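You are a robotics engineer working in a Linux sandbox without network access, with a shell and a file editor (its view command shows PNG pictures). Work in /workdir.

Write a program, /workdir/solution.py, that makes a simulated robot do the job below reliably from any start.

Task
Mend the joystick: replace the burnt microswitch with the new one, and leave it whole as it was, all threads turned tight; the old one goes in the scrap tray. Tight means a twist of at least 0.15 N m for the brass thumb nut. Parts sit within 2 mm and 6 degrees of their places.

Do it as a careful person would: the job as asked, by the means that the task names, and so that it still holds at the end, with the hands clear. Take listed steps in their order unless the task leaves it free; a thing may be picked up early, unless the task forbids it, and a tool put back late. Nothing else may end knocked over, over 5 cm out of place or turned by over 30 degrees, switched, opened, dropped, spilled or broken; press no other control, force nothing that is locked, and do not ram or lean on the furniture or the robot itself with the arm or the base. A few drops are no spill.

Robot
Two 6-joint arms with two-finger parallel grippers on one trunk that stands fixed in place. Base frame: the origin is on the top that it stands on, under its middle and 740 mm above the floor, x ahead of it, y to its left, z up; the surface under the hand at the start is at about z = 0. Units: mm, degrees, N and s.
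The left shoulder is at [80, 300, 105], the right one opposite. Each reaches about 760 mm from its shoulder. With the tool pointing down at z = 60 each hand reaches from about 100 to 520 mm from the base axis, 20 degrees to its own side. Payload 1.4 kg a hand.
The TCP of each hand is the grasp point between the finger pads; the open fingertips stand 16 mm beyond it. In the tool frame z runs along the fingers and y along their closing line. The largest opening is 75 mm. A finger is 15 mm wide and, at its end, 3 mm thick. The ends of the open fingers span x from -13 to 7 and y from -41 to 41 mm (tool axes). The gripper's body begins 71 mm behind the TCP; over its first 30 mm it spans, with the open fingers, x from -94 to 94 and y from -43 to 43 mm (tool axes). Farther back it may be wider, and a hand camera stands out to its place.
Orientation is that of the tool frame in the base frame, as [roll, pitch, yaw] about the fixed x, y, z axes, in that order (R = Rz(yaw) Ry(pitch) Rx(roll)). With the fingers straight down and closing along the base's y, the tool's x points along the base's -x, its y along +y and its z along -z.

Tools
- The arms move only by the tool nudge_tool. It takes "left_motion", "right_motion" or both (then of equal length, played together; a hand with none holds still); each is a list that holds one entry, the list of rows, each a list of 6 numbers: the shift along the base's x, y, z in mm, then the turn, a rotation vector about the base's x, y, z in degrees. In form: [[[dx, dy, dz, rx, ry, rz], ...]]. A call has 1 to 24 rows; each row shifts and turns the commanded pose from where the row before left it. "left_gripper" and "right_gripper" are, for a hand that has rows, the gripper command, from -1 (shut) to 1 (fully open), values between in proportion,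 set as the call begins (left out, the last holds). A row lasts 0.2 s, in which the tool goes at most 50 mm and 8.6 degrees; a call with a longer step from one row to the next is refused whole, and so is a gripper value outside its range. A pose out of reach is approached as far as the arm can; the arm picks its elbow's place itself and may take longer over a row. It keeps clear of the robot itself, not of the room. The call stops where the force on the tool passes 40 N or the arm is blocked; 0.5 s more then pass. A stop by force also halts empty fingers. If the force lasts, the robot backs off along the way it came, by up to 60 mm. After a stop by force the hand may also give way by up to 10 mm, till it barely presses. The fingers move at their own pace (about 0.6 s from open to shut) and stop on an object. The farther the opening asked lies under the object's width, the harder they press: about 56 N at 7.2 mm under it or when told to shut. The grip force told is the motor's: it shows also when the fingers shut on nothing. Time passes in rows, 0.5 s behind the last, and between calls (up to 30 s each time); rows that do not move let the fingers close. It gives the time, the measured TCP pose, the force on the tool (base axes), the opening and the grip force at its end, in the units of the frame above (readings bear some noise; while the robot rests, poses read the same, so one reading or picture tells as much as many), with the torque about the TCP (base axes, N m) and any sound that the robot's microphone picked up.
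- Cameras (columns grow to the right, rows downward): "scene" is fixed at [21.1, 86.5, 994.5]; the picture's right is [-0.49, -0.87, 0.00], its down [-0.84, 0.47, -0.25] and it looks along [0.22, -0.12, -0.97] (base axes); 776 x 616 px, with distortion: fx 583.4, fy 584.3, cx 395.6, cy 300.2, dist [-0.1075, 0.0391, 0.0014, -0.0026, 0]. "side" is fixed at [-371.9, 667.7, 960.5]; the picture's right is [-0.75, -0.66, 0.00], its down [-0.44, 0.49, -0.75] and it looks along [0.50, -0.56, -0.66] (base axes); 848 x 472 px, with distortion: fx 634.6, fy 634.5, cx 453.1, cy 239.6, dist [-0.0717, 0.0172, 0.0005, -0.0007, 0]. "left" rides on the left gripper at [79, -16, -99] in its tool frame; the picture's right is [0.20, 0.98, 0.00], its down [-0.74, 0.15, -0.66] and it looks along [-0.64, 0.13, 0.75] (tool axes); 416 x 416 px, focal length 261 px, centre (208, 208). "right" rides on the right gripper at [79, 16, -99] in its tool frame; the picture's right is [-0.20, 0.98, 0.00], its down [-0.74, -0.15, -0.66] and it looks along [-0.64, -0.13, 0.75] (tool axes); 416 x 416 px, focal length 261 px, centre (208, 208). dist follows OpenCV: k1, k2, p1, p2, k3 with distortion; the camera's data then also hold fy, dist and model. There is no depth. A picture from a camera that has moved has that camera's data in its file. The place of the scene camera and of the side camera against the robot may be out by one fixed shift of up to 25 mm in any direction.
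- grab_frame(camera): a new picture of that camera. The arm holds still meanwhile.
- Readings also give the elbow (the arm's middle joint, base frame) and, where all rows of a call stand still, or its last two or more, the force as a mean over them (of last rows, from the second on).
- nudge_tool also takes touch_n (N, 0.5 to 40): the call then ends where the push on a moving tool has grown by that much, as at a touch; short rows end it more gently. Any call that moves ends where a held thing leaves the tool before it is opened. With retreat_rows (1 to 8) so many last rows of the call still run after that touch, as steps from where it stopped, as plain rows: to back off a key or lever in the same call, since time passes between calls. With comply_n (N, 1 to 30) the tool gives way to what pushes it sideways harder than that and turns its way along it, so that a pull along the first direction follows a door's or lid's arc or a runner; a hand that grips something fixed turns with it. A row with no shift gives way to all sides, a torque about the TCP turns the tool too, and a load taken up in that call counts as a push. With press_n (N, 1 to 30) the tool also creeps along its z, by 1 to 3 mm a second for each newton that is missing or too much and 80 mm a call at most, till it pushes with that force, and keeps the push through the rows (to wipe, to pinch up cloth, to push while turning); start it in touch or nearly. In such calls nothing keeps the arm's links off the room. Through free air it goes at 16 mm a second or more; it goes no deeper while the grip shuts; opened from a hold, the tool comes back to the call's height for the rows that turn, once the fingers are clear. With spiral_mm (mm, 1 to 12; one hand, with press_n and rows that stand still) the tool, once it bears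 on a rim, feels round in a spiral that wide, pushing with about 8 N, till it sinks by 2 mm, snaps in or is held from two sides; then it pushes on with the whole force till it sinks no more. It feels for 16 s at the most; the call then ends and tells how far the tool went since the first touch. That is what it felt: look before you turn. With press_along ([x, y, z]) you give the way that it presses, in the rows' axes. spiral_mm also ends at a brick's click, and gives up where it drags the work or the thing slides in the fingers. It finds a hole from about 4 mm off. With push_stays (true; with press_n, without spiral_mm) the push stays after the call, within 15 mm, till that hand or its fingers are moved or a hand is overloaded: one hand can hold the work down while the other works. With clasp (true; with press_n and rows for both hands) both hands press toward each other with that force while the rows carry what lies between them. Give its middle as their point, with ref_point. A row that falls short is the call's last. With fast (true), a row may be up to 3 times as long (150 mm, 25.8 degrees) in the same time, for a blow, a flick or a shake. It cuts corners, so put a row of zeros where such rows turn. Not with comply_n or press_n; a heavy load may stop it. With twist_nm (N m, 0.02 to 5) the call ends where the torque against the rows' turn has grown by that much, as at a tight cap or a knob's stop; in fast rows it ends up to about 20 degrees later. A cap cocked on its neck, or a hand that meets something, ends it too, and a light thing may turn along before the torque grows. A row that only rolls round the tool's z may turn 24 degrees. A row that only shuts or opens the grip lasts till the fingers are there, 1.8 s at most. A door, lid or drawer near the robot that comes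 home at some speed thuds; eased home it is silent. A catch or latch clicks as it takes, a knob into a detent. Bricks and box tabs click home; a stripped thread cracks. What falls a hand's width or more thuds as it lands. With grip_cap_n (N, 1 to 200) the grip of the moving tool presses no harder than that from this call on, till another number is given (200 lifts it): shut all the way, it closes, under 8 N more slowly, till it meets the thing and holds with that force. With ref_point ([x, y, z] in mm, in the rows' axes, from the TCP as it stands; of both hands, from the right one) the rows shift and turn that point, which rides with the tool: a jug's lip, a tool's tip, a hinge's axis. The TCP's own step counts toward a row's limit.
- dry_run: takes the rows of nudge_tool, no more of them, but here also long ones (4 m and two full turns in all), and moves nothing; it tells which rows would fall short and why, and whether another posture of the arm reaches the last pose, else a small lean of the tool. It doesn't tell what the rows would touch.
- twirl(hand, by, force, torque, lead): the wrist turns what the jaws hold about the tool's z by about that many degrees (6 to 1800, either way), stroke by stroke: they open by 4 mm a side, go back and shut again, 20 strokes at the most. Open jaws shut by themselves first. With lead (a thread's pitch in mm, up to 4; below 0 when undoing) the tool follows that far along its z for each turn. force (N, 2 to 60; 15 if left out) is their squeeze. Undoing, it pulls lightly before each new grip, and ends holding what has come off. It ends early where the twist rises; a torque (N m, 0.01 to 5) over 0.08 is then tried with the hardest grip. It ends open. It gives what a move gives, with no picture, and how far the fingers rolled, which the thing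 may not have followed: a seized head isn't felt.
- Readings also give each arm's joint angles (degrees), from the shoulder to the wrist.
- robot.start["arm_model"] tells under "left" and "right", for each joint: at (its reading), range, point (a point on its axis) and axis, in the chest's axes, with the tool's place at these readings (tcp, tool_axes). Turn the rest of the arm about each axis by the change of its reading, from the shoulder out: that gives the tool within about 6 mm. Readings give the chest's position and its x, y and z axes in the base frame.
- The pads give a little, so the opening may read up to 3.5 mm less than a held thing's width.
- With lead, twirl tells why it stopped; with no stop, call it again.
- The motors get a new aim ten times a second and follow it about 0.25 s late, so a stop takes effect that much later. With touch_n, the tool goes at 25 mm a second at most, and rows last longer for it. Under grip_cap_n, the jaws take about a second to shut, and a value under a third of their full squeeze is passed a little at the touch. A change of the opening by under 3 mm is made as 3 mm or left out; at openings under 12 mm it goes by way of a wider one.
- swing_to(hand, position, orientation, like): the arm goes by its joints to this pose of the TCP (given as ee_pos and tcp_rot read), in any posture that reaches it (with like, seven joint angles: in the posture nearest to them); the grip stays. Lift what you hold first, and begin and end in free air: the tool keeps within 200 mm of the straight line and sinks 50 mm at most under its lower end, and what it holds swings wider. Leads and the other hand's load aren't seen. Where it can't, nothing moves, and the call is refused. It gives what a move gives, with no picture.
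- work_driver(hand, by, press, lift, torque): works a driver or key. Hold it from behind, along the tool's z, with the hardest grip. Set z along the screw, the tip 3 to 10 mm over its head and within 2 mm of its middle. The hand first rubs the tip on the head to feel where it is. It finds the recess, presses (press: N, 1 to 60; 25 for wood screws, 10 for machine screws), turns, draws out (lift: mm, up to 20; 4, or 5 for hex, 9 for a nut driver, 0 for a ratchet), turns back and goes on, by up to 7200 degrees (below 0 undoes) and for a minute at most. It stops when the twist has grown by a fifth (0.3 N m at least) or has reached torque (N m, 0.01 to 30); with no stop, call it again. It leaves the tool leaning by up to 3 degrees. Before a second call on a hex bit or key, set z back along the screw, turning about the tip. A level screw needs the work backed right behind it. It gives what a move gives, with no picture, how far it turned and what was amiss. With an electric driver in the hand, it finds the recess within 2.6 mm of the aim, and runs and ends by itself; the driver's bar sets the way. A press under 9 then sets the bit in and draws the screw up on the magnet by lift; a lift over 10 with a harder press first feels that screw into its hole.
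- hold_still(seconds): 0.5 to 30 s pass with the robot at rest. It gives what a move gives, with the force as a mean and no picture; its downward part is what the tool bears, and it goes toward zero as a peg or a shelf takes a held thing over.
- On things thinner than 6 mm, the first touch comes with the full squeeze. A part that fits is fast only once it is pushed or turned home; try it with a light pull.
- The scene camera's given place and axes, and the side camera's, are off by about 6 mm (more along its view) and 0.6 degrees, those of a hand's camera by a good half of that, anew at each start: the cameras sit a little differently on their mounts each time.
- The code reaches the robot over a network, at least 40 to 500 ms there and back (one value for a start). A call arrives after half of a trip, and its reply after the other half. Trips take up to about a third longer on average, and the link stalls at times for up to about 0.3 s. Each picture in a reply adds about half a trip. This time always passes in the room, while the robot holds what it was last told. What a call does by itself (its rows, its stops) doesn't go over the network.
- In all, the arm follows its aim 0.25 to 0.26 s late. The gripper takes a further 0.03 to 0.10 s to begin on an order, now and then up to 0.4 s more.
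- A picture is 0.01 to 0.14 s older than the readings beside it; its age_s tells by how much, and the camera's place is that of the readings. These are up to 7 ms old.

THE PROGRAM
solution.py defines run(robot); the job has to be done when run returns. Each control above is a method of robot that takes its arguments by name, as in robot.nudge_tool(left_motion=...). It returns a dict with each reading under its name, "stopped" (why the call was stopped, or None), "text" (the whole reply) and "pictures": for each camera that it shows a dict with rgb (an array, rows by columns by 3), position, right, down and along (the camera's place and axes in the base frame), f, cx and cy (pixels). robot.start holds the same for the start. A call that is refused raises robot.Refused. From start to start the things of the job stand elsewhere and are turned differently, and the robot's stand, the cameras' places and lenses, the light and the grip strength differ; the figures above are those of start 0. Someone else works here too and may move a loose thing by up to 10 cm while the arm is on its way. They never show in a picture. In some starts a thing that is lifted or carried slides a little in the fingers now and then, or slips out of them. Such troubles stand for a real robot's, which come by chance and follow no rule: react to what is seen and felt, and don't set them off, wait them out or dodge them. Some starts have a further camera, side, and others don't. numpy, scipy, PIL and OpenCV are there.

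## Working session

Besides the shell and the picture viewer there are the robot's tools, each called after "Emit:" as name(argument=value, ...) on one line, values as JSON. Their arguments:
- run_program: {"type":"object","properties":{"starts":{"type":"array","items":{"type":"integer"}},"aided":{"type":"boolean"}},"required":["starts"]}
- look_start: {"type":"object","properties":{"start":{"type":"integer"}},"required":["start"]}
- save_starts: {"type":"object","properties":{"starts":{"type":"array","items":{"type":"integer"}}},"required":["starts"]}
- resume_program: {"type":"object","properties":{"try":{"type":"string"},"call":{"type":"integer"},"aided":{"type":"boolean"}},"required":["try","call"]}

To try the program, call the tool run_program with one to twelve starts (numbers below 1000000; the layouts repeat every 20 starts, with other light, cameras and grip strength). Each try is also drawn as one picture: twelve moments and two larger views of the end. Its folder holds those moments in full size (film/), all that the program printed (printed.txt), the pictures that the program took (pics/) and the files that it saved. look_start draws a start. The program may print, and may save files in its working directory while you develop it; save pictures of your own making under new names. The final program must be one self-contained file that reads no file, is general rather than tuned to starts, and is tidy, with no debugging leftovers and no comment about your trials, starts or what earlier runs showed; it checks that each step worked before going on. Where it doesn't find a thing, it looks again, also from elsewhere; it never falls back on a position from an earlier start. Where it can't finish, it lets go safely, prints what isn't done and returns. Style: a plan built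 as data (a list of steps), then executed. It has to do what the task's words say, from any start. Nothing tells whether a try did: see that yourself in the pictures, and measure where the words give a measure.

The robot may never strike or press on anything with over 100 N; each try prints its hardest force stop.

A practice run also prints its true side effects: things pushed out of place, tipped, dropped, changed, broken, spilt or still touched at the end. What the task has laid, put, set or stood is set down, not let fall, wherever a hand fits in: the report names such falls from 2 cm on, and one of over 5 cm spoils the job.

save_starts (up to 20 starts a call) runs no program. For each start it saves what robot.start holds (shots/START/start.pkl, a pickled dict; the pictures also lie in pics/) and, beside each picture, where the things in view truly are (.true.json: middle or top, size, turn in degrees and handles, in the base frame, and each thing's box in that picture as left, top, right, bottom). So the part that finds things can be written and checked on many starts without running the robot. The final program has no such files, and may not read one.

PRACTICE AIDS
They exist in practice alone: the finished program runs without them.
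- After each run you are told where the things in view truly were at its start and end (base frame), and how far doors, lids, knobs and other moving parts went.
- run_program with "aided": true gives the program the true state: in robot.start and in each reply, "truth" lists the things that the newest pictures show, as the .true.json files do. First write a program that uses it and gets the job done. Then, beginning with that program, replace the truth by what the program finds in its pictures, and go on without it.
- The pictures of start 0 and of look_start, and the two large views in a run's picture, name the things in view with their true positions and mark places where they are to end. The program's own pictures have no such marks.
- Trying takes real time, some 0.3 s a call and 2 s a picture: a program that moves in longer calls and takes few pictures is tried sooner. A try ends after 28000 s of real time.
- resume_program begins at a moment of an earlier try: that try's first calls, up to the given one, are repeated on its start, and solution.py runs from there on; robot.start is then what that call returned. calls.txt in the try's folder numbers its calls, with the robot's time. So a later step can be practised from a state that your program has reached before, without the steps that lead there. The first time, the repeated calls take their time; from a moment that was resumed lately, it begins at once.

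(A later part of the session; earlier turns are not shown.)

```bash
cd /workdir; cat dev/g_bench.py dev/h_finder.py
```

```text
# ---------------------------------------------------------------- what stands where

SIGHT_NOISE = np.diag([0.15] * 3 + [0.05] * 3) ** 2
CREEP = np.array([0.3, 0.3, 0, 0, 0, 0.1])      # what a loose thing may move between two looks
SHOVE = np.array([3.0, 3.0, 0, 0, 0, 2.0])      # and when it has been pushed or put down
REST = ((210, 430, 190), -40)                   # place and heading of the left tool; the right one's are mirrored
STATIONS = (((230, 290, 200), -90), ((230, 110, 200), -90), ((170, 170, 200), -15), ((330, 130, 190), -110),
            ((200, 230, 200), 50), ((130, 120, 200), -110))   # likewise, to look round from


class Thing:
    """A rigid thing. Its place is given in the frame of what bears it: a hand, another thing or the room."""

    def __init__(self, belief, name, kind, place=None, bearer=None):
        self.belief, self.name, self.kind, self.shape = belief, name, kind, kind.shape
        self.place, self.bearer, self.lost = place, bearer, place is None
        self.seat, self.rest = place.copy() if bearer else None, 0
        self.span = belief.enrol(self, np.zeros((6, 6)))

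    def true_pose(self):
        return self.place if self.bearer is None else self.bearer.true_pose() @ self.place

    def heart(self):
        return self.true_pose() @ pose(self.shape.heart)

    def base(self):
        """The thing that it is part of, else itself."""
        return self.bearer if isinstance(self.bearer, Thing) else self

    def placed(self):
        return self.base().place is not None

    def hand_to(self, bearer, T=None, doubt=np.zeros(6)):
        T = self.true_pose() if T is None else T
        if isinstance(self.bearer, Hand):
            self.bearer.held = None
        if isinstance(bearer, Hand):
            bearer.held = self
        self.bearer, self.place = bearer, T if bearer is None else inv(bearer.true_pose()) @ T
        self.lost = False
        self.belief.loosen(self.span, self.telling(doubt), kept=0.0)

    def lose(self):
        """It is no longer where it was; it may have fallen straight down."""
        self.hand_to(None, flat(*self.true_pose()[:2, 3], BOARD_TOP) @ self.kind.lying(self.rest))
        self.lost = True

    def height(self):
        return self.kind.extent(self.rest)[2]

    def footing(self, T):
        """The frame of the ground under it, if it lies at this pose."""
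        return T @ inv(self.kind.lying(self.rest))

    def telling(self, doubt):
        """A doubt in the axes of its footing, put in its own; nothing shows the turn of a round thing."""
        axes = np.abs(self.kind.lying(self.rest)[:3, :3]) if self.rest else np.eye(3)
        return (np.reshape(doubt, (2, 3)) @ axes).ravel() * [1, 1, 1, 1, 1, self.kind.symmetry > 0]

    def adjust(self, step):
        if step.any():
            self.place = self.place @ pose(self.shape.heart) @ pose(step[:3], step[3:]) @ pose(-self.shape.heart)


class Bench:
    """The two hands and the things round them: sees them and keeps clear of them."""

    def __init__(self, robot):
        self.belief = Belief()
        self.hands = [Hand(robot, name, self.belief) for name in HANDS]
        self.things = []
        self.add("robot's stand", STAND, np.eye(4))

    def add(self, *arguments):
        self.things.append(Thing(self.belief, *arguments))
        return self.things[-1]

    def other(self, hand):
        return self.hands[hand is self.hands[0]]

    def group(self, thing):
        return [thing] + [t for t in self.things if t.bearer is thing]

    # --- seeing

    def scenery(self, hand, left_out=()):
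        """The other things as this hand's camera sees them: those that stand, and those that go with the hand."""
        to_camera = inv(hand.camera())
        rest = [t for t in self.things if t not in left_out and t.placed() and not t.base().lost]
        standing = [(t.shape, to_camera @ t.true_pose()) for t in rest if t.bearer is not hand]
        carried = [(t.shape, to_camera @ t.true_pose()) for t in rest if t.bearer is hand]
        return standing + [(WHOLE_HAND, to_camera @ self.other(hand).true_pose())], hand.own_parts() + carried

    def match(self, hand, picture, group, doubt):
        """Fit things that move as one with the first of them; the doubt is in its axes, about its heart."""
        frame = group[0].heart()
        parts = [(t.shape, inv(frame) @ t.true_pose()) for t in group]
        doubt = np.diag(np.square(group[0].telling(doubt))) if np.ndim(doubt) == 1 else doubt
        return fit(picture, parts, inv(hand.camera()) @ frame, doubt, *self.scenery(hand, group))

    def colours(self, hand, picture, thing, T=None):
        """How well the picture shows a thing's colours at a pose."""
        T = thing.true_pose() if T is None else T
        return paint(picture, [(thing.shape, inv(hand.camera()) @ T)], sum(self.scenery(hand, [thing]), []))

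    def rates(self, hand, thing):
        """How a standing thing would seem to move for each error that the belief holds."""
        rates = np.zeros((6, len(self.belief.doubt)))
        rates[:, hand.span] = -np.linalg.solve(carry(thing.heart(), hand.true_pose()[:3, 3]), hand.error_rates())
        rates[:, thing.span] = np.eye(6)
        return rates

    def sight(self, hand, thing, picture):
        """Fit a standing thing with all that it bears, and learn from it."""
        self.belief.loosen(thing.span, thing.telling(CREEP))
        rates = self.rates(hand, thing)
        doubt = 2 * rates @ self.belief.doubt @ rates.T + np.diag([1.0] * 3 + [0.3] * 3) ** 2
        found = self.match(hand, picture, self.group(thing), doubt)
        if found.good:
            self.learn(hand, thing, found)
        return found.good

    def learn(self, hand, thing, found):
        """Share what a fit tells between the thing's pose and the arm's error; a surprise is put down to the thing."""
        rates = self.rates(hand, thing)
        for again in (True, False):
            spread = self.belief.doubt @ rates.T
            together = rates @ spread + SIGHT_NOISE
            blend = np.linalg.inv(np.eye(6) + found.sureness @ together)
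            pull = blend @ found.told
            if not again or pull @ together @ pull < 20:
                break
            self.belief.loosen(thing.span, thing.telling(SHOVE))
        for member in self.belief.members:
            member.adjust(spread[member.span] @ pull)
        self.belief.doubt -= spread @ blend @ found.sureness @ spread.T
        self.belief.doubt = (self.belief.doubt + self.belief.doubt.T) / 2

    def watch(self, hand, thing):
        """Look at a standing thing, which has to be where it is believed to be."""
        for _ in range(2):
            picture = hand.look()
            if self.sight(hand, thing, picture):
                return picture
            self.belief.loosen(thing.span, thing.telling(SHOVE))
        thing.lost = True
        raise Trouble(f"the {thing.name} is not where it was")

    def watch_held(self, hand, picture):
        """Correct the pose of the held part in the hand; it may have slid or swung between the pads."""
        part = hand.held
        axes = block_diag(*[part.place[:3, :3]] * 2)
        round_one = part.kind.symmetry == 0
        firm = (0.8, 0.3, 0.3, 0.3, 0.4, 0.7 * (not round_one))
        slid = (3.0, 0.4, 3.0, 0.5, 5.0, 1.0 * (not round_one))
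        found, wider = (self.match(hand, picture, [part], axes.T @ np.diag(np.square(d)) @ axes) for d in (firm, slid))
        if wider.good and wider.share > found.share + 0.08:
            found = wider
        if found.good:
            part.adjust(found.step)
        return found.good

    # --- keeping clear

    def clearance(self, hand, q, opening, left_out=(), load=True):
        """How far the hand at these joint readings, with what it holds, stays from everything else."""
        points = hand_hull(opening)
        if load and hand.held:
            points = np.vstack([points, apply(hand.held.place, hand.held.shape.mid)])
        points = apply(hand.true_pose(q), points)
        standing = [(t.shape, t.true_pose()) for t in self.things if t.placed() and t is not hand.held and t not in left_out]
        standing.append((WHOLE_HAND, self.station(self.other(hand))))
        return min(points[:, 2].min(), hand.body_room(q), *(shape.distance(apply(inv(T), points)) for shape, T in standing))

    def station(self, hand, station=REST):
        (x, y, z), yaw = station
        return tool_at((x, hand.side * y, z), hand.side * yaw, 10)

    def route(self, hand, goal, opening, give):
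        """The lowest way up, across and down that keeps clear, as joint readings."""
        end = hand.joints_for(goal, give=give)
        if end is None:
            raise Trouble(f"the {hand.name} arm does not reach")
        ends = [(hand.true_pose(q), self.clearance(hand, q, opening), [q]) for q in (hand.q, end)]

        def lack(a, b):
            """How much room is lacking between two postures, over what their ends leave."""
            count = int(np.abs(b - a)[:4].max() / 2.5 + np.abs(b - a)[5] / 12) + 3
            way = np.linspace(a, b, count)[1:]
            need = [min(14, *(room - 2 + 0.25 * norm(gap(T, E)[:2]) + 0.04 * abs(T - E)[2, 3] for E, room, _ in ends))
                    for T in map(hand.true_pose, way)]
            return max(n - self.clearance(hand, q, opening) for n, q in zip(need, way))

        def crossings(a, b, round_about):
            """The straight way between two postures, and then ways that bend aside."""
            yield [a, b]
            for far, share, turn in product((45, 90) * round_about, (0.35, 0.65), (0, 90, 180, 270)):
                q = a + share * (b - a)
                q = hand.joints_for(moved(hand.true_pose(q), far * flat(0, 0, 0, turn)[:3, 0]), q, give=35)
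                if q is not None:
                    yield [a, q, b]

        best, upright = (np.inf, None), 0.0
        for height in (0, 60, 95, 130, 155, 180, 205, 230):
            for T, _, steps in ends:
                q = hand.joints_for(raised(T, height - T[2, 3]), steps[-1], give=35) if T[2, 3] < height - 3 else None
                if q is not None:
                    upright = max(upright, lack(steps[-1], q))
                    steps.append(q)
            up, down = ends[0][2], ends[1][2][::-1]
            for across in crossings(up[-1], down[0], height > 200):
                offer = max(upright, *map(lack, across, across[1:])), (up[:-1] + across + down[1:])[1:]
                best = min(best, offer, key=lambda offer: offer[0])
                if best[0] <= min(upright, 8):
                    return best[1]
        if best[0] > 8:
            raise Trouble(f"no clear way for the {hand.name} arm")
        return best[1]

    def travel(self, hand, goal, opening=None, give=4.0):
        """Take a hand to a pose, after the other one has gone to its rest."""
        self.rest(self.other(hand))
        self.go(hand, goal, opening, give)

    def rest(self, hand):
        if norm(gap(hand.true_pose(), self.station(hand))[:3]) > 30:
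            self.go(hand, self.station(hand), None, 35)

    def go(self, hand, goal, opening, give):
        for _ in range(2):
            if hand.sweep(self.route(hand, goal, max(hand.width, opening or 0), give), opening=opening):
                return
        raise Trouble(f"the {hand.name} arm was stopped on its way")


# ---------------------------------------------------------------- finding things

CELL = 2.0
GROUND = np.stack(np.meshgrid(np.arange(-60, 540, CELL), np.arange(-480, 480, CELL)), axis=-1)


def from_above(picture, camera, z, hiding):
    """The picture laid on a level plane: the colours of its cells, and which of them are in plain view."""
    points = apply(inv(camera), np.dstack([GROUND, np.full(GROUND.shape[:2], z)]))
    pixels, coarse = picture.project(points), picture.grid(4)
    depth = picture.trace(coarse.reshape(-1, 2), hiding)[0].reshape(coarse.shape[:2])
    cells = np.clip(pixels // 4, 0, np.array(depth.shape[::-1]) - 1).astype(int)
    seen = picture.within(pixels) & (points[..., 2] > 30) & (norm(points, axis=-1) < 650)
    return picture.sample(pixels), seen & (depth[cells[..., 1], cells[..., 0]] > points[..., 2] + 14)


def patch_places(colours, seen, kind, by_label, most=3):
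    """Where the view from above has a patch of the size and colour of a kind's top: (x, y, yaw), the best first.

    A label is a bright patch that is dark all round.
    """
    like = likeness(colours, np.full(seen.shape, COLOUR[kind.colour]))
    brightness, darkest = colours.max(axis=-1), colours.min(axis=-1)
    reach = int(norm(kind.size[:2]) / 2 / CELL) + 8
    offsets = np.stack(np.meshgrid(*[np.arange(-reach, reach + 1) * CELL] * 2), axis=-1)

    def mean(values, window):
        total, count = (cv2.filter2D(np.float32(a), -1, np.float32(window), borderType=cv2.BORDER_CONSTANT)
                        for a in (values * seen, seen))
        return total / np.maximum(count, 0.7 * window.sum())

    yaws = np.arange(0, 180, 12) if kind.symmetry else [0]
    scores = []
    for yaw in yaws:
        own = np.abs(offsets @ flat(0, 0, 0, yaw)[:2, :2])
        out = (own - np.array(kind.size[:2]) / 2).max(axis=-1) if kind.symmetry else norm(own, axis=-1) - kind.size[0] / 2
        if by_label:
            rim = np.uint8((out > -3.8) & (out < -1.2))
            level = (cv2.dilate(brightness, rim) + mean(brightness, rim)) / 2
            bright = mean(darkest, (own - np.array(kind.label) / 2).max(axis=-1) < -1)
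            scores.append(1.3 * (bright - level) / (bright + 0.1) * (mean(like, rim) > 0.3))
        else:
            scores.append(mean(like, out < -0.5) - 0.8 * mean(like, (out > 3) & (out < 11)))
    best, places = np.max(scores, axis=0), []
    while len(places) < most and best.max() > 0.3:
        cell = np.unravel_index(best.argmax(), best.shape)
        places.append((*GROUND[cell], yaws[np.argmax([score[cell] for score in scores])]))
        best[norm(GROUND - GROUND[cell], axis=-1) < 0.7 * min(kind.size[:2])] = 0
    return places


def slanted_poses(picture, camera, kind, scenery):
    """The poses of a plate's middle at which, however it slants, it would just cover the largest patch of its colour.

    Only what shows against the scenery counts, since the mat on the table has the colour of one plate.
    """
    pixels, random = picture.grid(4), np.random.default_rng(0)
    like = likeness(picture.sample(pixels), np.full(pixels.shape[:2], COLOUR[kind.colour]))
    depth = picture.trace(pixels.reshape(-1, 2), scenery)[0].reshape(like.shape)
    counts = np.isfinite(depth) | (like < 0.5) | (kind.colour != "green")
    patches = cv2.morphologyEx(np.uint8(counts & (like > 0.5)), cv2.MORPH_CLOSE, np.ones((3, 3)))
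    _, labels, stats, _ = cv2.connectedComponentsWithStats(patches)
    areas = np.r_[0, stats[1:, cv2.CC_STAT_AREA]]
    if areas.max() < 40:
        return []
    patch, side = labels == areas.argmax(), np.sqrt(areas.max())
    around = counts & (cv2.distanceTransform(np.uint8(~patch), cv2.DIST_L2, 3) < 0.6 * side)
    chosen = tuple(random.permutation(np.argwhere(around))[:900].T)
    rays, worth, depth = picture.rays(pixels[chosen]), 2 * like[chosen] - 1, depth[chosen]
    middle = picture.rays(pixels[patch].mean(axis=0)) * picture.f * np.sqrt(0.6 * np.prod(kind.size[:2])) / (4 * side)
    places = np.tile(middle, (400, 1))
    turns = Rotation.from_matrix(camera[:3, :3].T) * Rotation.from_rotvec(np.outer(np.linspace(0, np.pi, 400), UP))
    for spread in np.geomspace(1, 0.02, 30):
        places = places * (1 + 0.15 * spread * random.normal(size=(400, 1))) + 10 * spread * random.normal(size=(400, 3))
        turns = turns * Rotation.from_rotvec(spread * random.normal(size=(400, 3)) * (0.4, 0.4, 0.2))
        own_rays, own_places = rays @ turns.as_matrix(), turns.inv().apply(places)[:, None]
        reach = own_places[..., 2:] / own_rays[..., 2:]
        covers = np.all(np.abs(own_rays * reach - own_places)[..., :2] < np.array(kind.size[:2]) / 2, axis=-1)
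        lowest = apply(camera, places)[:, 2] - np.abs(camera[2, :3] @ turns.as_matrix()) @ kind.size / 2
        best = np.argsort(3 * np.maximum(-lowest, 0) - (covers & (reach[..., 0] < depth + 6)) @ worth)[np.arange(400) % 40]
        places, turns = places[best], turns[best]
    T, sight = pose(places[0]), unit(places[0])
    T[:3, :3] = turns[0].as_matrix()
    mirrored = T.copy()
    mirrored[:3, :3] = (np.eye(3) - 2 * np.outer(sight, sight)) @ T[:3, :3] * (1, 1, -1)
    return [U @ pose(turn=(180 * (U[2, 2] < 0), 0, 0)) for U in (camera @ T, camera @ mirrored)]


@dataclass
class Sighting:
    """How a thing may lie: at which of its rests, where, and whether that may be aslant, at any height."""
    rest: float
    guess: np.ndarray        # the pose that the fit began from
    aslant: bool
    T: np.ndarray = None     # the fitted pose
    found: Fit = None
    agrees: float = 0.0      # how well edges and colours agree with the picture, from 0 to 1


class Finder(Bench):
    """Looks for things whose places are not known."""

    def __init__(self, robot):
        super().__init__(robot)
        self.board = self.add("board", BOARD)
        self.beyond = self.add("room beyond the board", BEYOND)
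        self.joystick = self.add("joystick", JOYSTICK)

    def on_board(self, points):
        """How far inside the board's rim these points lie."""
        inside = np.array(self.board.kind.size[:2]) / 2 - np.abs(apply(inv(self.board.place), points)[..., :2])
        return inside.min(axis=-1)

    def map_board(self, pictures):
        """The board is the large blue patch in the two hands' pictures. The hands stay on this side of its far edge."""
        blue = np.zeros(GROUND.shape[:2], np.uint8)
        for hand, picture in zip(self.hands, pictures):
            colours, seen = from_above(picture, hand.camera(), BOARD_TOP, hand.own_parts())
            seen &= hand.side * GROUND[..., 1] > -60
            blue |= seen & (likeness(colours, np.full(seen.shape, COLOUR["blue"])) > 0.5)
        count, labels, stats, _ = cv2.connectedComponentsWithStats(cv2.morphologyEx(blue, cv2.MORPH_OPEN, np.ones((7, 7))))
        large = [k for k in range(1, count) if stats[k, cv2.CC_STAT_AREA] * CELL ** 2 > 8000]
        if not large:
            raise Trouble("the board is not in view")
        (x, y), _, yaw = cv2.minAreaRect(GROUND[np.isin(labels, large)].astype(np.float32))
        self.board.hand_to(None, flat(x, y, 0, wrap(yaw, 90)), (10, 10, 0.1, 0.02, 0.02, 2))
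        self.beyond.place = None
        for hand, picture in zip(self.hands, pictures):
            self.sight(hand, self.board, picture)
        self.beyond.hand_to(None, self.board.place)

    def uppermost(self, thing):
        """The kind of the highest large part of a thing, which is what shows from above, and the height of its top."""
        tops = [(t.kind, t.kind.size[2] + t.place[2, 3]) for t in self.group(thing)[1:] if t.kind.large]
        return max([(thing.kind, thing.kind.size[2]), *tops], key=lambda top: top[1])

    def footholds(self, thing, eye, point, height):
        """Where the foot of a thing may be, whose top of that height seems to lie at a point; each with what bears it."""
        def foot(z):
            return eye + (point - eye) * (z + height - eye[2]) / (point[2] - eye[2]) - height * UP

        feet = [(foot(0), self.board)] * bool(self.on_board(foot(0)) < 25)
        for other in self.things if thing.kind.leans else [self.board]:
            if other.placed() and other is not thing and not other.base().lost and not isinstance(other.bearer, Hand):
                T = other.true_pose()
                feet += [(p, other) for p in map(foot, T[2, 3] + np.array(other.kind.decks))
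                         if other.shape.distance(apply(inv(T), [p])) < (25 if other is self.board else 6)]
        return [(p, other) for p, other in feet if abs(p[2] + height - point[2]) < 45]

    def guesses(self, hand, picture, thing):
        """How a thing may lie, going by the patches of its colour in a picture."""
        kind, (upper, top), eye = thing.kind, self.uppermost(thing), hand.camera()
        hiding = sum(self.scenery(hand, [*self.group(thing), self.board, self.beyond]), [])
        levels = [BOARD_TOP]
        if kind.leans and kind.large:
            for T in slanted_poses(picture, eye, kind, hiding + [(BOARD.shape, inv(eye) @ self.board.place)]):
                yield from (Sighting(rest, T @ flat(0, 0, -top / 2) @ kind.lying(rest), True) for rest in kind.rests)
        elif kind.leans and not self.joystick.lost:
            levels.append(BOARD_TOP + self.uppermost(self.joystick)[1] + 4)
        for z, by_label in product(levels, {False, bool(kind.label)}):
            for x, y, yaw in patch_places(*from_above(picture, eye, z + top, hiding), upper, by_label):
                yaw = wrap(yaw, 180) if kind.leans or not thing.placed() else yaw_of(thing.place) + wrap(yaw - yaw_of(thing.place), 180)
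                for rest in kind.rests:
                    height = top + (kind.extent(rest)[2] - kind.size[2]) / 2
                    turns = range(0, 360, 45) if rest % 180 else range(0, max(kind.symmetry, 1), 180)
                    for (p, bearer), turn in product(self.footholds(thing, eye[:3, 3], np.array([x, y, z + top]), height), turns):
                        yield Sighting(rest, flat(*p, yaw + turn) @ kind.lying(rest), bearer is not self.board)

    def rate(self, hand, picture, thing, sighting):
        """Fit a thing from a guessed pose, whose distance from the camera is the least sure."""
        before, thing.place, thing.rest, thing.lost = (thing.place, thing.rest, thing.lost), sighting.guess, sighting.rest, False
        ray = apply(inv(thing.heart()), hand.camera()[:3, 3])
        tilt, turn = 6 if sighting.aslant else 1.5, 15 if sighting.rest % 180 else 6
        doubt = np.diag(np.square(thing.telling((3, 3, 2, tilt, tilt, turn))))
        doubt[:3, :3] += np.outer(ray, ray) * 0.03 ** 2
        found = sighting.found = self.match(hand, picture, self.group(thing), doubt)
        if found.good:
            thing.adjust(found.step)
            upper = next(t for t in self.group(thing) if t.kind is self.uppermost(thing)[0])
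            sighting.agrees = found.share * paint_share(self.colours(hand, picture, upper))
            sighting.agrees *= np.exp(-0.02 * found.step @ np.linalg.solve(doubt + 1e-6 * np.eye(6), found.step))
            sighting.agrees *= 0.9 ** (sighting.aslant + (sighting.rest != before[1]))
        ground = thing.footing(thing.place)
        level = flat(*ground[:2, 3], thing.footing(sighting.guess)[2, 3], yaw_of(ground)) @ thing.kind.lying(thing.rest)
        sighting.T = thing.place if sighting.aslant else level
        thing.place, thing.rest, thing.lost = before

    def spot(self, hand, picture, thing):
        """Where a picture seems to show a thing, the likeliest place first; not where one of its like is known to be."""
        taken = [t.true_pose() for t in self.things if t.kind is thing.kind and t is not thing and t.placed() and not t.lost]
        sightings = [s for s in self.guesses(hand, picture, thing)
                     if self.beyond.shape.distance(apply(inv(self.beyond.place), s.guess[None, :3, 3])) > 0]
        for sighting in sightings:
            self.rate(hand, picture, thing, sighting)
        best = []
        for sighting in sorted(sightings, key=lambda s: -s.agrees):
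            if sighting.agrees > 0.2 and all(norm(gap(sighting.T, T)[:3]) > 16 for T in taken):
                best.append(sighting)
                taken.append(sighting.T)
        return best

    def over(self, hand, point, yaw, height, back=0, opening=None):
        """Take a hand to where its camera has a point in plain view, from about this height, or from further back."""
        yaw = hand.bearing(point) + np.clip(wrap(yaw - hand.bearing(point)), -100, 100)
        for rise in range(height, 230, 25):
            T = tool_at(apply(flat(*point[:2], point[2] + rise, yaw), (25 - back - 0.4 * (rise - 40), 0, 0)), yaw, 10)
            q = hand.joints_for(T, give=25)
            if q is not None and self.clearance(hand, q, max(hand.width, opening or 0)) > 14:
                self.travel(hand, T, opening, give=25)
                return True
        return False

    def close_look(self, thing, sighting):
        """Look for a thing from just above where it was sighted, and again if it shows elsewhere or poorly."""
        for turn in (0, -70, 60):
            thing.place = sighting.T
            top = thing.heart()[:3, 3]
            height = 40 + int((0.3 + 0.5 * np.sin(np.radians(tilt_of(sighting.T))) * thing.kind.large) * max(thing.kind.size))
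            hand = next((hand for hand in sorted(self.hands, key=lambda hand: hand.distance(top))
                         if self.over(hand, top, hand.bearing(top) + hand.side * turn, height, opening=75)), None)
            sightings = self.spot(hand, hand.look(), thing) if hand else []
            if sightings and sightings[0].agrees > 0.45 and norm(gap(sightings[0].T, sighting.T)[:2]) < 35:
                sighting, thing.rest = sightings[0], sightings[0].rest
                thing.hand_to(None, sighting.guess, (30, 30, 30, 20, 20, 20) if sighting.aslant else (30, 30, 0.3, 0.1, 0.1, 20))
                self.learn(hand, thing, sighting.found)
                return True
            if sightings:
                sighting = sightings[0]
            elif turn:
                break
        return False

    def outlooks(self, near):
        """Take a hand to one place after another to look round from: toward a pose, and then to the stations."""
        stations = [(hand, self.station(hand, station)) for station in STATIONS for hand in self.hands]
        if near is not None:
            point = np.r_[near[:2, 3], BOARD_TOP]
            for turn, hand in product((0, 70, -70), sorted(self.hands, key=lambda hand: hand.distance(point))):
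                if self.over(hand, point, hand.bearing(point) + hand.side * turn, 160, back=100, opening=75):
                    yield hand
            stations.sort(key=lambda station: norm(gap(station[1], near)[:2]))
        for hand, goal in stations:
            self.travel(hand, goal, 75, give=35)
            yield hand

    def find(self, thing):
        """Make sure of a thing's place: if it is lost, look round for it."""
        if not thing.lost:
            return
        last, tried = thing.place, []
        for hand in self.outlooks(last):
            for sighting in self.spot(hand, hand.look(), thing)[:2]:
                if sighting.agrees > 0.45 or all(norm(gap(sighting.T, T)[:3]) > 30 for T in tried):
                    tried.append(sighting.T)
                    if self.close_look(thing, sighting):
                        return
        thing.place = last
        raise Trouble(f"the {thing.name} is nowhere to be seen")
```

```bash
cd /workdir; cat dev/i_carry.py dev/k_plan.py
```

```text
# ---------------------------------------------------------------- picking up and setting down

SQUEEZE = 3.5      # by which the jaws are told to shut further than the part lets them


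@dataclass
class Grip:
    T: np.ndarray      # the tool's pose in the part's frame
    widths: tuple      # what the part may measure between the pads, the most first
    opening: float
    cost: float = 0.0


def grips(part, awkward):
    """The plain ways to hold a part; or the awkward ones, for tight spots and for turning it over."""
    kind, ground = part.kind, part.kind.lying(part.rest)
    sides = {-90: 0, 90: 60 * (kind.symmetry == 360)} if kind.symmetry else dict.fromkeys(range(0, 360, 30), 0)
    sides.update({0: 500, 180: 500} if kind.across else {})
    leans = (10, 25, -10, -25, 40, -40) if awkward else kind.leans
    shifts = (0, 40, -40) if awkward and kind.large else (0,)
    rooms = (kind.room, 6) if awkward else (kind.room,)
    tip_gap = max(2.4, part.height() / 2 - 4) if part.rest else kind.tip_gap
    for (rank, lean), (side, cost), shift, room in product(enumerate(leans), sides.items(), shifts, rooms):
        closing = ground @ flat(0, 0, 0, side)[:, 1]
        if abs(closing[2]) < 0.1:
            T = tool_at((0, 0, 0), np.degrees(np.arctan2(closing[1], closing[0])) - 90, lean)
            T = moved(T, (0, shift, tip_gap + 5.7 * abs(np.sin(np.radians(lean)))) - apply(T, (0, 0, TIP)))
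            widths = kind.across if kind.across and side % 180 == 0 else kind.size[:1]
            yield Grip(inv(ground) @ T, widths, widths[0] + room, cost + 40 * rank + abs(shift) + 20 * (kind.room - room))


def strain(hand, tool):
    """What speaks against a pose of the tool: a long or very short reach, a wrist rolled far round, a sideways slant."""
    if apply(tool, HAND_BODY)[:, 2].min() < BOARD_TOP + 8:
        return np.inf
    reach, roll = hand.distance(tool[:3, 3]), abs(wrap(heading(tool) - hand.bearing(tool[:3, 3])))
    return ((1.4 if tool[2, 3] > 80 else 0.6) * max(reach - 290, 0) + max(190 - reach, 0)
            + 0.1 * roll + max(roll - 95, 0) + 1000 * abs(tool[2, 1]))


class Carrier(Finder):
    """Takes parts from place to place."""

    def __init__(self, robot):
        super().__init__(robot)
        self.shunned = []   # poses of the tools at which something went wrong

    def headroom(self, part, T):
        """How far a part has to go straight up from this pose to be free."""
        x, y, z = (inv(self.joystick.true_pose()) @ T)[:3, 3]
        if max(abs(x), abs(y)) < 60 and z > HOUSING_TOP - 5:
            slant = max(part.kind.size) / 2 * np.sin(np.radians(tilt_of(T)))
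            return 5 + slant + (PEG_HEIGHT if part.kind.symmetry == 360 else max(STUD_TOP - z, 0))
        return 20.0

    def effort(self, hand, part, T, grip, room):
        """What speaks against a hand coming down with a grip on a part at this pose, that far from other things."""
        tool = T @ grip.T
        cost = strain(hand, tool)
        low = hand.joints_for(tool, give=part.kind.give, margin=3) if cost < np.inf else None
        high = None if low is None else hand.joints_for(raised(tool, self.headroom(part, T)), low, give=part.kind.give + 1)
        if high is None or self.board.shape.distance(apply(inv(self.board.place) @ tool, hand_hull(grip.opening))) < 0.5:
            return np.inf
        low, high = (self.clearance(hand, q, grip.opening, [part, self.board], load=False) for q in (low, high))
        if min(low, high) < room:
            return np.inf
        shunned = sum(norm(gap(U, tool)[:3]) < 50 and norm(gap(U, tool)[3:]) < 7 for U in self.shunned)
        return cost + 8 * max(14 - high, 0) + 50 * shunned

    def way(self, part, goals, hands=None, room=0.8, start=None, awkward=False):
        """The best hand, grip and goal for taking a part to one of some goals (cost, pose); else None."""
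        if start is None and isinstance(part.bearer, Hand):
            grip = Grip(inv(part.place), (), part.bearer.width + part.kind.room)
            holds = [(0, part.bearer, grip)] * (part.bearer in (hands or self.hands))
        else:
            start = part.true_pose() if start is None else start
            holds = [(grip.cost + self.effort(hand, part, start, grip, 0.8), hand, grip)
                     for hand in hands or self.hands for grip in grips(part, awkward)]
        holds, goals = [hold for hold in holds if hold[0] < np.inf], iter(goals)
        while holds and (batch := list(islice(goals, 32))):
            offers = [(a + b + strain(hand, T @ grip.T), hand, grip, T) for a, hand, grip in holds for b, T in batch]
            best = (np.inf, None)
            for cost, hand, grip, T in sorted(offers, key=lambda offer: offer[0])[:150]:
                if cost < best[0]:
                    cost += self.effort(hand, part, T, grip, room) - strain(hand, T @ grip.T)
                    best = min(best, (cost, (hand, grip, T)), key=lambda offer: offer[0])
            if best[1]:
                return best[1]
        return None

    def free_places(self, part, near, poses=None):
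        """Where on the board a part would lie well apart from all else: (cost, pose), the nearest first.

        The poses, over such a place, are for one that is not to lie as it does now.
        """
        sx, sy, _ = np.array(self.board.kind.size) / 2
        cells = apply(self.board.place, [(x, y, BOARD_TOP) for x in np.arange(-sx, sx, 12) for y in np.arange(-sy, sy, 15)])
        others = [t for t in self.things if t.placed() and t.bearer is None and t not in (part, self.board, self.beyond)]
        spread = np.linspace(-0.5, 0.5, 7)
        footprint = np.array([(x, y, 0.5) for x in spread for y in spread]) * part.kind.size
        for p in cells[np.argsort(norm(cells[:, :2] - near[:2], axis=1))]:
            for yaw in range(0, 180, 45):
                T = flat(*p, yaw_of(self.board.place) + yaw)
                points = apply(T, footprint)
                if self.on_board(points).min() > 10 and all(
                        t.shape.distance(apply(inv(t.true_pose()), points)) > (29 if t.kind.leans and not t.kind.large else 14)
                        for t in others):
                    for turn, U in product((0, 180), poses or [part.kind.lying(part.rest)]):
                        yield norm(p[:2] - near[:2]), T @ flat(0, 0, 0, turn) @ U

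    def open_spot(self, part):
        """A point on the board near a part, that both hands reach well."""
        return np.array([self.board.place[0, 3] - 60, np.clip(part.true_pose()[1, 3], -60, 60)])

    def fetch(self, part, goals, hands=None, room=0.8, plain=False):
        """Get a part into a hand that can take it to one of the goals, if need be by way of the board."""
        def best(start=None):
            ways = (self.way(part, islice(goals(), 3000), hands, room, start, awkward) for awkward in (False, True)[:2 - plain])
            return next(filter(None, ways), None)

        self.locate(part)
        way = best()
        if way is None:
            for awkward in (False, True):
                halts = (halt for halt in islice(self.free_places(part, self.open_spot(part)), 0, 1500, 3) if best(halt[1]))
                relay = self.way(part, halts, room=8, awkward=awkward)
                if relay:
                    self.pick(part, *relay[:2])
                    self.set_down(part, relay[2])
                    return self.fetch(part, goals, hands, room, plain)
            raise Trouble(f"no hand can take the {part.name} to its place")
        self.pick(part, *way[:2])
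        return way[2]

    def locate(self, part):
        self.find(part.base())

    def pick(self, part, hand, grip):
        if part.bearer is hand:
            return
        base = part.base()
        self.travel(hand, raised(part.true_pose() @ grip.T, part.height() + 12), grip.opening, give=10)
        self.watch(hand, base)
        self.reach_round(hand, base, lambda: part.true_pose() @ grip.T, part.height())
        self.clasp(hand, part, grip)
        hand.line(raised(hand.true_pose(), self.headroom(part, part.true_pose())), 3.5, give=10, free=False)
        if not self.watch_held(hand, hand.look()):
            print(f"The {part.name} does not show clearly in the hand.")

    def reach_round(self, hand, thing, goal, height):
        """Bring the open fingers down round something of that height, to a goal that goes by a thing's place."""
        hand.come_down(raised(goal(), height + 1))
        for look in (True, True, False, False, False):
            hand.come_down(goal())
            if look:
                self.watch(hand, thing)
            miss = gap(goal(), hand.true_pose())
            if norm(miss[:2]) < 1.2 and abs(miss[2]) < 0.8:
                return

    def clasp(self, hand, part, grip):
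        """Shut the jaws on a part; they bring it into their middle."""
        for width in grip.widths:
            hand.jaws(width - SQUEEZE)
            if hand.squeeze >= 4:
                break
        if hand.squeeze < 4 or hand.width > grip.widths[0] + 2:
            hand.jaws(grip.opening)
            hand.line(raised(hand.true_pose(), part.height() + 10), 6, give=15, free=False)
            part.base().lost = True
            raise Trouble(f"the fingers missed the {part.name}")
        self.belief.loosen(part.base().span, part.base().telling(2 * CREEP))
        part.hand_to(hand)
        part.place[1, 3] -= apply(part.place, part.shape.heart)[1]

    def sink(self, hand, T, short):
        """Go gently down toward a pose. Tells whether the hand got to within that much of it."""
        hand.line(T, 2.5, free=False, steady=True)
        return hand.true_pose()[2, 3] - T[2, 3] < short

    def release(self, hand, bearer, T, doubt=np.zeros(6)):
        """Let go of the held part, which now lies at this pose, and draw the hand up."""
        part, tool = hand.held, hand.true_pose()
        hand.line(raised(tool, 0.3), free=False)
        part.hand_to(bearer, T, doubt)
        hand.jaws(hand.width + part.kind.room + 1)
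        hand.line(raised(tool, part.height() + 12), 5, give=12, free=False)

    def lower(self, hand, T):
        """Bring the held part down on to a level top, to about this pose. Gives the pose that it gets to."""
        part = hand.held
        self.watch_held(hand, hand.look())
        hand.line(raised(T @ inv(part.place), 4), 6)
        for depth in range(2, 14, 3):
            if not self.sink(hand, raised(T @ inv(part.place), -depth), 1.5):
                break
        return moved(T, gap(part.true_pose(), T) * (1, 1, 0, 0, 0, 1))

    def set_down(self, part, T):
        hand = part.bearer
        self.travel(hand, raised(T @ inv(part.place), 18))
        self.release(hand, None, self.lower(hand, T), (1.5, 1.5, 0.1, 0.1, 0.1, 1.5))
        self.watch(hand, part)

    # --- parts that have fallen over

    def set_right(self, part):
        """Turn a part back on to its underside, a face at a time."""
        step, tipped = (180, 66) if part.kind.large else (90, 10)
        for _ in range(5):
            self.locate(part)
            if not part.rest:
                return
            senses = (1, -1) if part.rest == 180 else (np.sign(part.rest),)
            self.turn_over(part, [(sense * (abs(part.rest) - step), sense * tipped) for sense in senses])
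        raise Trouble(f"the {part.name} does not stay upright")

    def turn_over(self, part, ends):
        """Take a part with the tool leaning one way, and put it down with the tool leaning the other way.

        The ends are the rests that it may go to, each with the angle by which the part is still tipped as it touches down.
        """
        poses = [part.kind.lying(*end) for end in ends]
        goal = self.fetch(part, lambda: self.free_places(part, self.open_spot(part), poses), room=8)
        hand, k = part.bearer, np.argmax([U[2, :3] @ goal[2, :3] for U in poses])
        self.travel(hand, raised(goal @ inv(part.place), 18))
        ground = self.lower(hand, goal) @ inv(poses[k])
        if part.kind.large:
            self.fold_down(hand, ground, *ends[k])
        part.rest = ends[k][0]
        self.release(hand, None, ground @ part.kind.lying(part.rest))
        part.lost = True

    def fold_down(self, hand, ground, rest, tipped):
        """Lay a plate down that stands on its far end, and let its near end swivel between the fingertips."""
        part, start = hand.held, hand.true_pose()
        tip = apply(inv(part.place), (0, 0, TIP - 2))
        upright = np.cross(start[:3, 2], -UP)
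        poses = []
        for share in eased(20):
            T = pose(turn=unit(upright) * share * (180 - tilt_of(start) - 30)) @ start
            point = apply(ground @ part.kind.lying(rest, tipped * (1 - 0.88 * share)), tip) - 3 * UP
            poses.append(moved(T, point - apply(T, (0, 0, TIP - 2))))
        hand.follow(hand.joints_along(poses, 10), free=False)


# ---------------------------------------------------------------- the plan

PLAN = [
    ("survey", None, "look over the bench"),
    ("unscrew", "left nut", "take off the left thumb nut"),
    ("unscrew", "right nut", "take off the right thumb nut"),
    ("park", "dust guard", "lift off the dust guard"),
    ("park", "gate plate", "lift off the gate plate"),
    ("park", "link board", "lift off the link board"),
    ("identify", "new switch", "tell which switch is burnt"),
    ("scrap", "burnt switch", "lay the burnt switch in the scrap tray"),
    ("mount", "new switch", "put in the new switch"),
    ("mount", "link board", "put back the link board"),
    ("mount", "gate plate", "put back the gate plate"),
    ("mount", "dust guard", "put back the dust guard"),
    ("screw_on", "right nut", "screw on the right thumb nut"),
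    ("screw_on", "left nut", "screw on the left thumb nut"),
    ("tighten", "left nut", "tighten the left thumb nut"),
    ("tighten", "right nut", "tighten the right thumb nut"),
    ("review", None, "look over the result"),
    ("withdraw", None, "take the hands clear"),
]
TRIES = 5


def attempt(mender, skill, name, troubles):
    """Do a step, again if need be. Tells whether it is done."""
    for _ in range(TRIES):
        try:
            getattr(mender, skill)(*([mender.named(name)] if name else []))
            return True
        except troubles as trouble:
            print(f"Trouble: {trouble}.")
        try:
            mender.recover()
        except troubles as trouble:
            print(f"Trouble: {trouble}.")
    return False


def run(robot):
    mender, troubles = Mender(robot), (Trouble, robot.Refused)
    for k, (skill, name, _) in enumerate(PLAN):
        if not attempt(mender, skill, name, troubles):
            for skill in ("let_go", "withdraw"):
                attempt(mender, skill, None, troubles)
            print("Not done:", "; ".join(words for _, _, words in PLAN[k:]))
            return
    print("The joystick is mended.")
```

```bash
cd /workdir; cat dev/j_mend.py
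```

```text
# ---------------------------------------------------------------- the work on the joystick

NUT_GRIP = TIP + NUT.tip_gap             # of the TCP over a nut's underside
THREAD = STUD_TOP - 0.5 - NUT_SEAT       # how far a nut goes from free to tight
TIGHT = 0.15                             # N m
FEELING = ((0, 0), (0, 0), (0, 1.3), (0, -1.3), (1.3, 0), (-1.3, 0))   # shifts, in the tool's axes, of one try after another


class Mender(Carrier):
    def __init__(self, robot):
        super().__init__(robot)
        self.tray = self.add("scrap tray", TRAY)
        self.add("new switch", SWITCH)
        for name, kind, z in (("link board", LINK, LINK_SEAT), ("gate plate", GATE, GATE_SEAT), ("dust guard", GUARD, GUARD_SEAT)):
            self.add(name, kind, flat(0, 0, z), self.joystick)
        for name, side in (("left nut", 1), ("right nut", -1)):
            self.add(name, NUT, flat(0, side * STUD_Y, NUT_SEAT), self.joystick)

    def named(self, name):
        return next(thing for thing in self.things if thing.name == name)

    def seat_of(self, part):
        return self.joystick.true_pose() @ part.seat

    # --- looking over the work

    def survey(self):
        """Look round with both hands, and then closely at the joystick, the tray and the new switch."""
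        for hand in self.hands:
            hand.find_mount(hand.look())
            self.go(hand, self.station(hand, STATIONS[0]), None, 35)
        pictures = [hand.look() for hand in self.hands]
        for hand, picture in zip(self.hands, pictures):
            hand.find_mount(picture)
        self.map_board(pictures)
        wanted = (self.joystick, self.tray, self.named("new switch"))
        sightings = [max((s for hand, picture in zip(self.hands, pictures) for s in self.spot(hand, picture, thing)),
                         key=lambda s: s.agrees, default=None) for thing in wanted]
        for thing, sighting in zip(wanted, sightings):
            thing.place = sighting and sighting.T
        for thing, sighting in zip(wanted, sightings):
            if not (sighting and self.close_look(thing, sighting)):
                self.find(thing)

    def review(self):
        """See from both sides that the nuts are down on the guard."""
        for nut in map(self.named, ("left nut", "right nut")):
            self.locate(nut)
            hand, top = self.nut_hand(nut)[0], nut.heart()[:3, 3]
            if nut.bearer is self.joystick and self.over(hand, top, hand.bearing(top), 50):
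                self.gauge(hand, nut)
            if nut.bearer is not self.joystick or nut.place[2, 3] > NUT_SEAT + 1.5:
                self.tighten(nut)
                raise Trouble(f"the {nut.name} was not down on the guard")

    def recover(self):
        """After a trouble, open fingers that carry nothing, and draw a hand up from whatever it is close to."""
        for hand in self.hands:
            self.shunned.append(hand.true_pose())
            if hand.held is None and hand.squeeze >= 2.5:
                hand.jaws(hand.width + 14)
            if self.clearance(hand, hand.q, hand.width) < 5:
                hand.line(raised(hand.true_pose(), 15), 5, give=15, free=False)

    def let_go(self):
        for hand in self.hands:
            if hand.held:
                self.park(hand.held)

    def withdraw(self):
        for hand in self.hands:
            self.rest(hand)

    # --- plates and switches

    def park(self, part):
        """Take a part out and lay it on the board."""
        self.find(self.joystick)
        self.locate(part)
        if part.bearer or part.footing(part.place)[2, 3] > BOARD_TOP + 1.5 or tilt_of(part.footing(part.place)) > 3:
            self.set_down(part, self.fetch(part, lambda: self.free_places(part, self.joystick.place[:2, 3]), room=8))

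    def identify(self, new):
        """Tell the burnt switch from the sound ones by its colour; its seat is the new switch's."""
        self.find(self.joystick)
        hand = min(self.hands, key=lambda hand: hand.distance(self.joystick.place[:3, 3]))
        votes = np.zeros(len(SWITCH_SEATS))
        for turn in (0, 50, -50):
            middle = self.joystick.heart()[:3, 3]
            if not self.over(hand, middle, hand.bearing(middle) + turn, 55):
                continue
            picture = self.watch(hand, self.joystick)
            for k, seat in enumerate(SWITCH_SEATS):
                T, others = inv(hand.camera()) @ self.joystick.place @ seat, sum(self.scenery(hand), [])
                burnt, sound = (paint_share(paint(picture, [(kind.shape, T)], others)) for kind in (BURNT_SWITCH, SWITCH))
                votes[k] += burnt - sound
            if votes.max() > 0.15 and np.sort(votes)[-2] < 0:
                for k, seat in enumerate(SWITCH_SEATS):
                    name, kind = ("burnt switch", BURNT_SWITCH) if k == votes.argmax() else ("sound switch", SWITCH)
                    self.add(name, kind, seat, self.joystick)
                new.seat = SWITCH_SEATS[votes.argmax()]
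                return
        raise Trouble("no switch looks burnt")

    def scrap(self, part):
        """Take a part out and lay it in the scrap tray."""
        self.find(self.joystick)
        self.find(self.tray)
        self.locate(part)
        if part.bearer is None and np.all(np.abs(apply(inv(self.tray.place), part.heart()[:3, 3])) < (40, 30, 19)):
            return
        goal = self.fetch(part, lambda: [(0, self.tray.place @ flat(0, 0, TRAY_FLOOR, yaw) @ part.kind.lying(part.rest))
                                         for yaw in range(0, 360, 15)])
        hand, goal = part.bearer, inv(self.tray.place) @ goal
        self.travel(hand, raised(self.tray.place @ goal @ inv(part.place), 40))
        self.watch(hand, self.tray)
        hand.line(raised(self.tray.place @ goal @ inv(part.place), 26), 8)
        self.release(hand, None, self.lower(hand, self.tray.place @ goal), (1.5, 1.5, 0.3, 0.1, 0.1, 2))
        hand.line(raised(hand.true_pose(), 14), 8, give=12)
        self.watch(hand, part)

    def aim(self, hand, part):
        picture = self.watch(hand, self.joystick)
        self.watch_held(hand, picture)

    def mount(self, part):
        """Lower a part over its studs or pegs, on to its seat."""
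        self.find(self.joystick)
        turns = (0, 180)[:1 + (part.kind.symmetry == 180)]
        self.set_right(part)
        goal = self.fetch(part, lambda: [(turn, self.seat_of(part) @ flat(0, 0, 0, turn)) for turn in turns], plain=True)
        part.seat = inv(self.joystick.place) @ goal
        hand, entry = part.bearer, self.headroom(part, goal) - 5

        def tool(height, shift=(0, 0), turn=0):
            T = raised(self.seat_of(part), height) @ flat(0, 0, 0, turn) @ inv(part.place)
            return moved(T, flat(0, 0, 0, heading(T))[:3, :2] @ shift)

        self.travel(hand, tool(entry + 12))
        self.aim(hand, part)
        for shift in FEELING:
            self.line_up(hand, part, lambda: tool(entry + 3, shift))
            if self.sink(hand, tool(entry - 5.5, shift), 3.5) and self.work_down(hand, tool, entry):
                self.release(hand, self.joystick, self.seat_of(part))
                return self.check_seated(hand, part)
            self.belief.loosen(self.joystick.span, 3 * CREEP)
            hand.line(tool(entry + 9), 4, free=False)
            self.aim(hand, part)
        raise Trouble(f"the {part.name} does not go down on to its seat")

    def work_down(self, hand, tool, entry):
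        """Take the held part down its studs or pegs. Where it binds, ease it up and bring it down again with a shake."""
        def height():
            return hand.true_pose()[2, 3] - tool(0)[2, 3]

        for k in range(9):
            went = self.sink(hand, tool(max(height() - 11, -3)), 4)
            if height() < 1.3:
                return True
            if height() > entry - 1.5:
                return False
            if not went:
                top, angles = min(height() + 2.5, entry - 2), 2.4 * k + 1.25 * np.arange(18)
                poses = [tool(top - 0.45 * row, 1.3 * np.array([np.cos(a), np.sin(a)]), 0.7 * np.sin(0.6 * a))
                         for row, a in enumerate(angles)]
                hand.follow(hand.joints_along([tool(top), *poses], 4), free=False)
        return False

    def line_up(self, hand, part, goal):
        """Come down to a goal again and again, till the held part's holes are in line."""
        for _ in range(5):
            hand.come_down(goal())
            self.aim(hand, part)
            miss = gap(goal(), hand.true_pose())
            if norm(miss[:2]) + 0.006 * max(part.kind.size) * abs(miss[5]) < 0.75:
                return

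    def check_seated(self, hand, part):
        self.belief.loosen(self.joystick.span, 3 * CREEP)
        found = self.match(hand, self.watch(hand, self.joystick), [part], (1.5, 1.5, 1.5, 2, 2, 3))
        if not found.good or norm(found.step[:3]) > 1.9 or norm(found.step[3:]) > 4.5:
            part.lose()
            raise Trouble(f"the {part.name} does not sit in its place")

    # --- thumb nuts

    def locate(self, part):
        """Make sure of a part's place. A nut that is found upright over a stud may be on its thread."""
        lost = part.lost
        super().locate(part)
        if lost and part.kind is NUT:
            miss = gap(part.place, self.seat_of(part))
            if norm(miss[:2]) < 3 and tilt_of(part.place) < 8 and abs(miss[2]) < 12:
                part.hand_to(self.joystick, raised(self.seat_of(part), np.clip(miss[2], 0, THREAD)))

    def nut_hand(self, nut):
        """The hand that stands most upright over a nut's stud, and the two headings between which it can roll there."""
        point = raised(self.seat_of(nut), THREAD + NUT_GRIP)[:3, 3]
        for give in (0.3, 2, 4, NUT.give - 1):
            for hand in sorted(self.hands, key=lambda hand: hand.distance(point)):
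                yaws = [yaw for yaw in hand.bearing(point) + np.arange(-124, 125, 4)
                        if hand.joints_for(tool_at(point, yaw), give=give, margin=3.5) is not None]
                if len(yaws) > 45:
                    return hand, yaws[0] + give, yaws[-1] - give
        raise Trouble(f"no hand reaches the {nut.name}")

    def on_nut(self, nut, yaw, height=0.0):
        """The tool's pose round a nut on its stud."""
        return tool_at(raised(self.joystick.true_pose() @ nut.place, NUT_GRIP + height)[:3, 3], yaw)

    def gauge(self, hand, nut):
        """See that a nut is on its stud, and how high."""
        found = self.match(hand, self.watch(hand, self.joystick), [nut], (0.8, 0.8, 3, 0.7, 0.7, 0))
        if not found.good:
            nut.lose()
            raise Trouble(f"the {nut.name} is not on its stud")
        if abs(found.step[2]) > 1.5:
            nut.place[2, 3] = np.clip(nut.place[2, 3] + found.step[2], NUT_SEAT, NUT_SEAT + THREAD)

    def straddle(self, hand, nut, yaw):
        """Bring the open fingers down on both sides of a nut."""
        self.travel(hand, self.on_nut(nut, yaw, 18), NUT.size[0] + NUT.room, give=15)
        self.gauge(hand, nut)
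        self.reach_round(hand, self.joystick, lambda: self.on_nut(nut, yaw), NUT.size[2] - 2)

    def leave(self, hand):
        """Open the fingers round a nut and draw them up."""
        hand.jaws(NUT.size[0] + NUT.room)
        hand.line(raised(hand.true_pose(), 18), 6, give=15, free=False)

    def stroke(self, hand, nut, start, end, squeeze=None, press=0.0):
        """Roll round a nut's axis. With a squeeze the nut comes along its thread. Tells whether the hand got round."""
        rise = (end - start) / 360 * PITCH if squeeze else 0.0
        poses = [self.on_nut(nut, start + (end - start) * s, rise * s - press) for s in eased(int(abs(end - start) / 20) + 1)]
        opening = NUT.size[0] + (-squeeze if squeeze else NUT.room)
        if not hand.follow(hand.joints_along(poses, 10), free=not squeeze, wait=1, opening=opening, fast=True):
            if rise < 0 and nut.place[2, 3] < NUT_SEAT + 2:
                return False
            raise Trouble(f"the hand was stopped in turning the {nut.name}")
        if squeeze:
            self.check_hold(hand, nut)
            nut.place[2, 3] = np.clip(nut.place[2, 3] + rise, NUT_SEAT, NUT_SEAT + THREAD)
        return True

    def check_hold(self, hand, nut):
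        if hand.squeeze < 4 or abs(hand.width - NUT.size[0]) > 3.6:
            raise Trouble(f"the fingers have no hold on the {nut.name}")

    def comes_off(self, hand, nut, yaw):
        """Pull lightly on the gripped nut, a little further each time, till it shows whether the thread holds."""
        level = self.on_nut(nut, yaw)[2, 3]
        for height, least in ((4, 1.0), (7.5, 3.0), (11, 6.0)):
            hand.line(self.on_nut(nut, yaw, height), 2.5, give=12, free=False)
            self.check_hold(hand, nut)
            if hand.true_pose()[2, 3] - level < least and (height > 4 or hand.force[2] < -2.8):
                hand.line(self.on_nut(nut, yaw), give=12, free=False)
                return False
        return True

    def unscrew(self, nut):
        """Turn a nut off its stud and lay it on the board."""
        self.find(self.joystick)
        self.locate(nut)
        if nut.bearer is self.joystick:
            hand, low, high = self.nut_hand(nut)
            self.straddle(hand, nut, low)
            for count in range(20):
                self.stroke(hand, nut, low, high, 7 if count == 0 else 3)
                if nut.place[2, 3] > NUT_SEAT + THREAD - 1.2 and self.comes_off(hand, nut, high):
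                    break
                self.stroke(hand, nut, high, low)
                if count % 3 == 0:
                    self.watch(hand, self.joystick)
            else:
                raise Trouble(f"the {nut.name} does not come off")
            nut.hand_to(hand, flat(*raised(hand.true_pose(), -NUT_GRIP)[:3, 3], heading(hand.true_pose()) - 90))
        self.park(nut)

    def start_nut(self, nut, hand, low, high):
        """Set a nut on its stud and turn it till the thread holds it against a pull."""
        self.set_right(nut)
        self.fetch(nut, lambda: [(0, self.seat_of(nut) @ flat(0, 0, THREAD, yaw)) for yaw in range(0, 360, 30)], [hand], plain=True)

        def tool(height):
            T = tool_at((0, 0, 0), high)
            return moved(T, raised(self.seat_of(nut), THREAD + height)[:3, 3] - apply(T, nut.place[:3, 3]))

        for _ in range(4):
            self.travel(hand, tool(10), give=15)
            self.aim(hand, nut)
            for _ in range(2):
                hand.come_down(tool(4))
            hand.line(tool(-4), 2, give=10, free=False, steady=True)
            grip = nut.place
            nut.hand_to(self.joystick, raised(self.seat_of(nut), THREAD))
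            self.stroke(hand, nut, high, low, 3, press=3)
            if not self.comes_off(hand, nut, low):
                return
            nut.hand_to(hand, hand.true_pose() @ grip)
        raise Trouble(f"the thread does not take the {nut.name}")

    def screw_on(self, nut):
        """Run a nut down its stud."""
        self.find(self.joystick)
        self.locate(nut)
        hand, low, high = self.nut_hand(nut)
        if nut.bearer is self.joystick:
            self.straddle(hand, nut, low)
        else:
            self.start_nut(nut, hand, low, high)
        for count in range(int((nut.place[2, 3] - NUT_SEAT) / PITCH * 360 / (high - low)) + 1):
            self.stroke(hand, nut, low, high)
            if count % 3 == 0:
                self.watch(hand, self.joystick)
            if not self.stroke(hand, nut, high, low, 3):
                break
        self.leave(hand)

    def tighten(self, nut):
        """Turn a nut with the hardest grip till, for a good way, it has borne more than the twist that is asked."""
        self.find(self.joystick)
        if nut.bearer is not self.joystick or nut.place[2, 3] > NUT_SEAT + 2:
            self.screw_on(nut)
        hand, low, high = self.nut_hand(nut)
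        start = min((low + high) / 2 + 60, high)
        for _ in range(8):
            self.straddle(hand, nut, start)
            hand.jaws(0)
            twists = []
            for yaw in np.arange(start - 12, low, -12):
                hand.follow(hand.joints_along([self.on_nut(nut, yaw + back) for back in (8, 3, 0)], 10), free=False)
                self.check_hold(hand, nut)
                twists.append(hand.twist)
                if sum(twist > 1.35 * TIGHT for twist in twists) >= 5 and max(twists[-2:]) > 1.7 * TIGHT:
                    return self.leave(hand)
            self.leave(hand)
        raise Trouble(f"the {nut.name} does not get tight")
```

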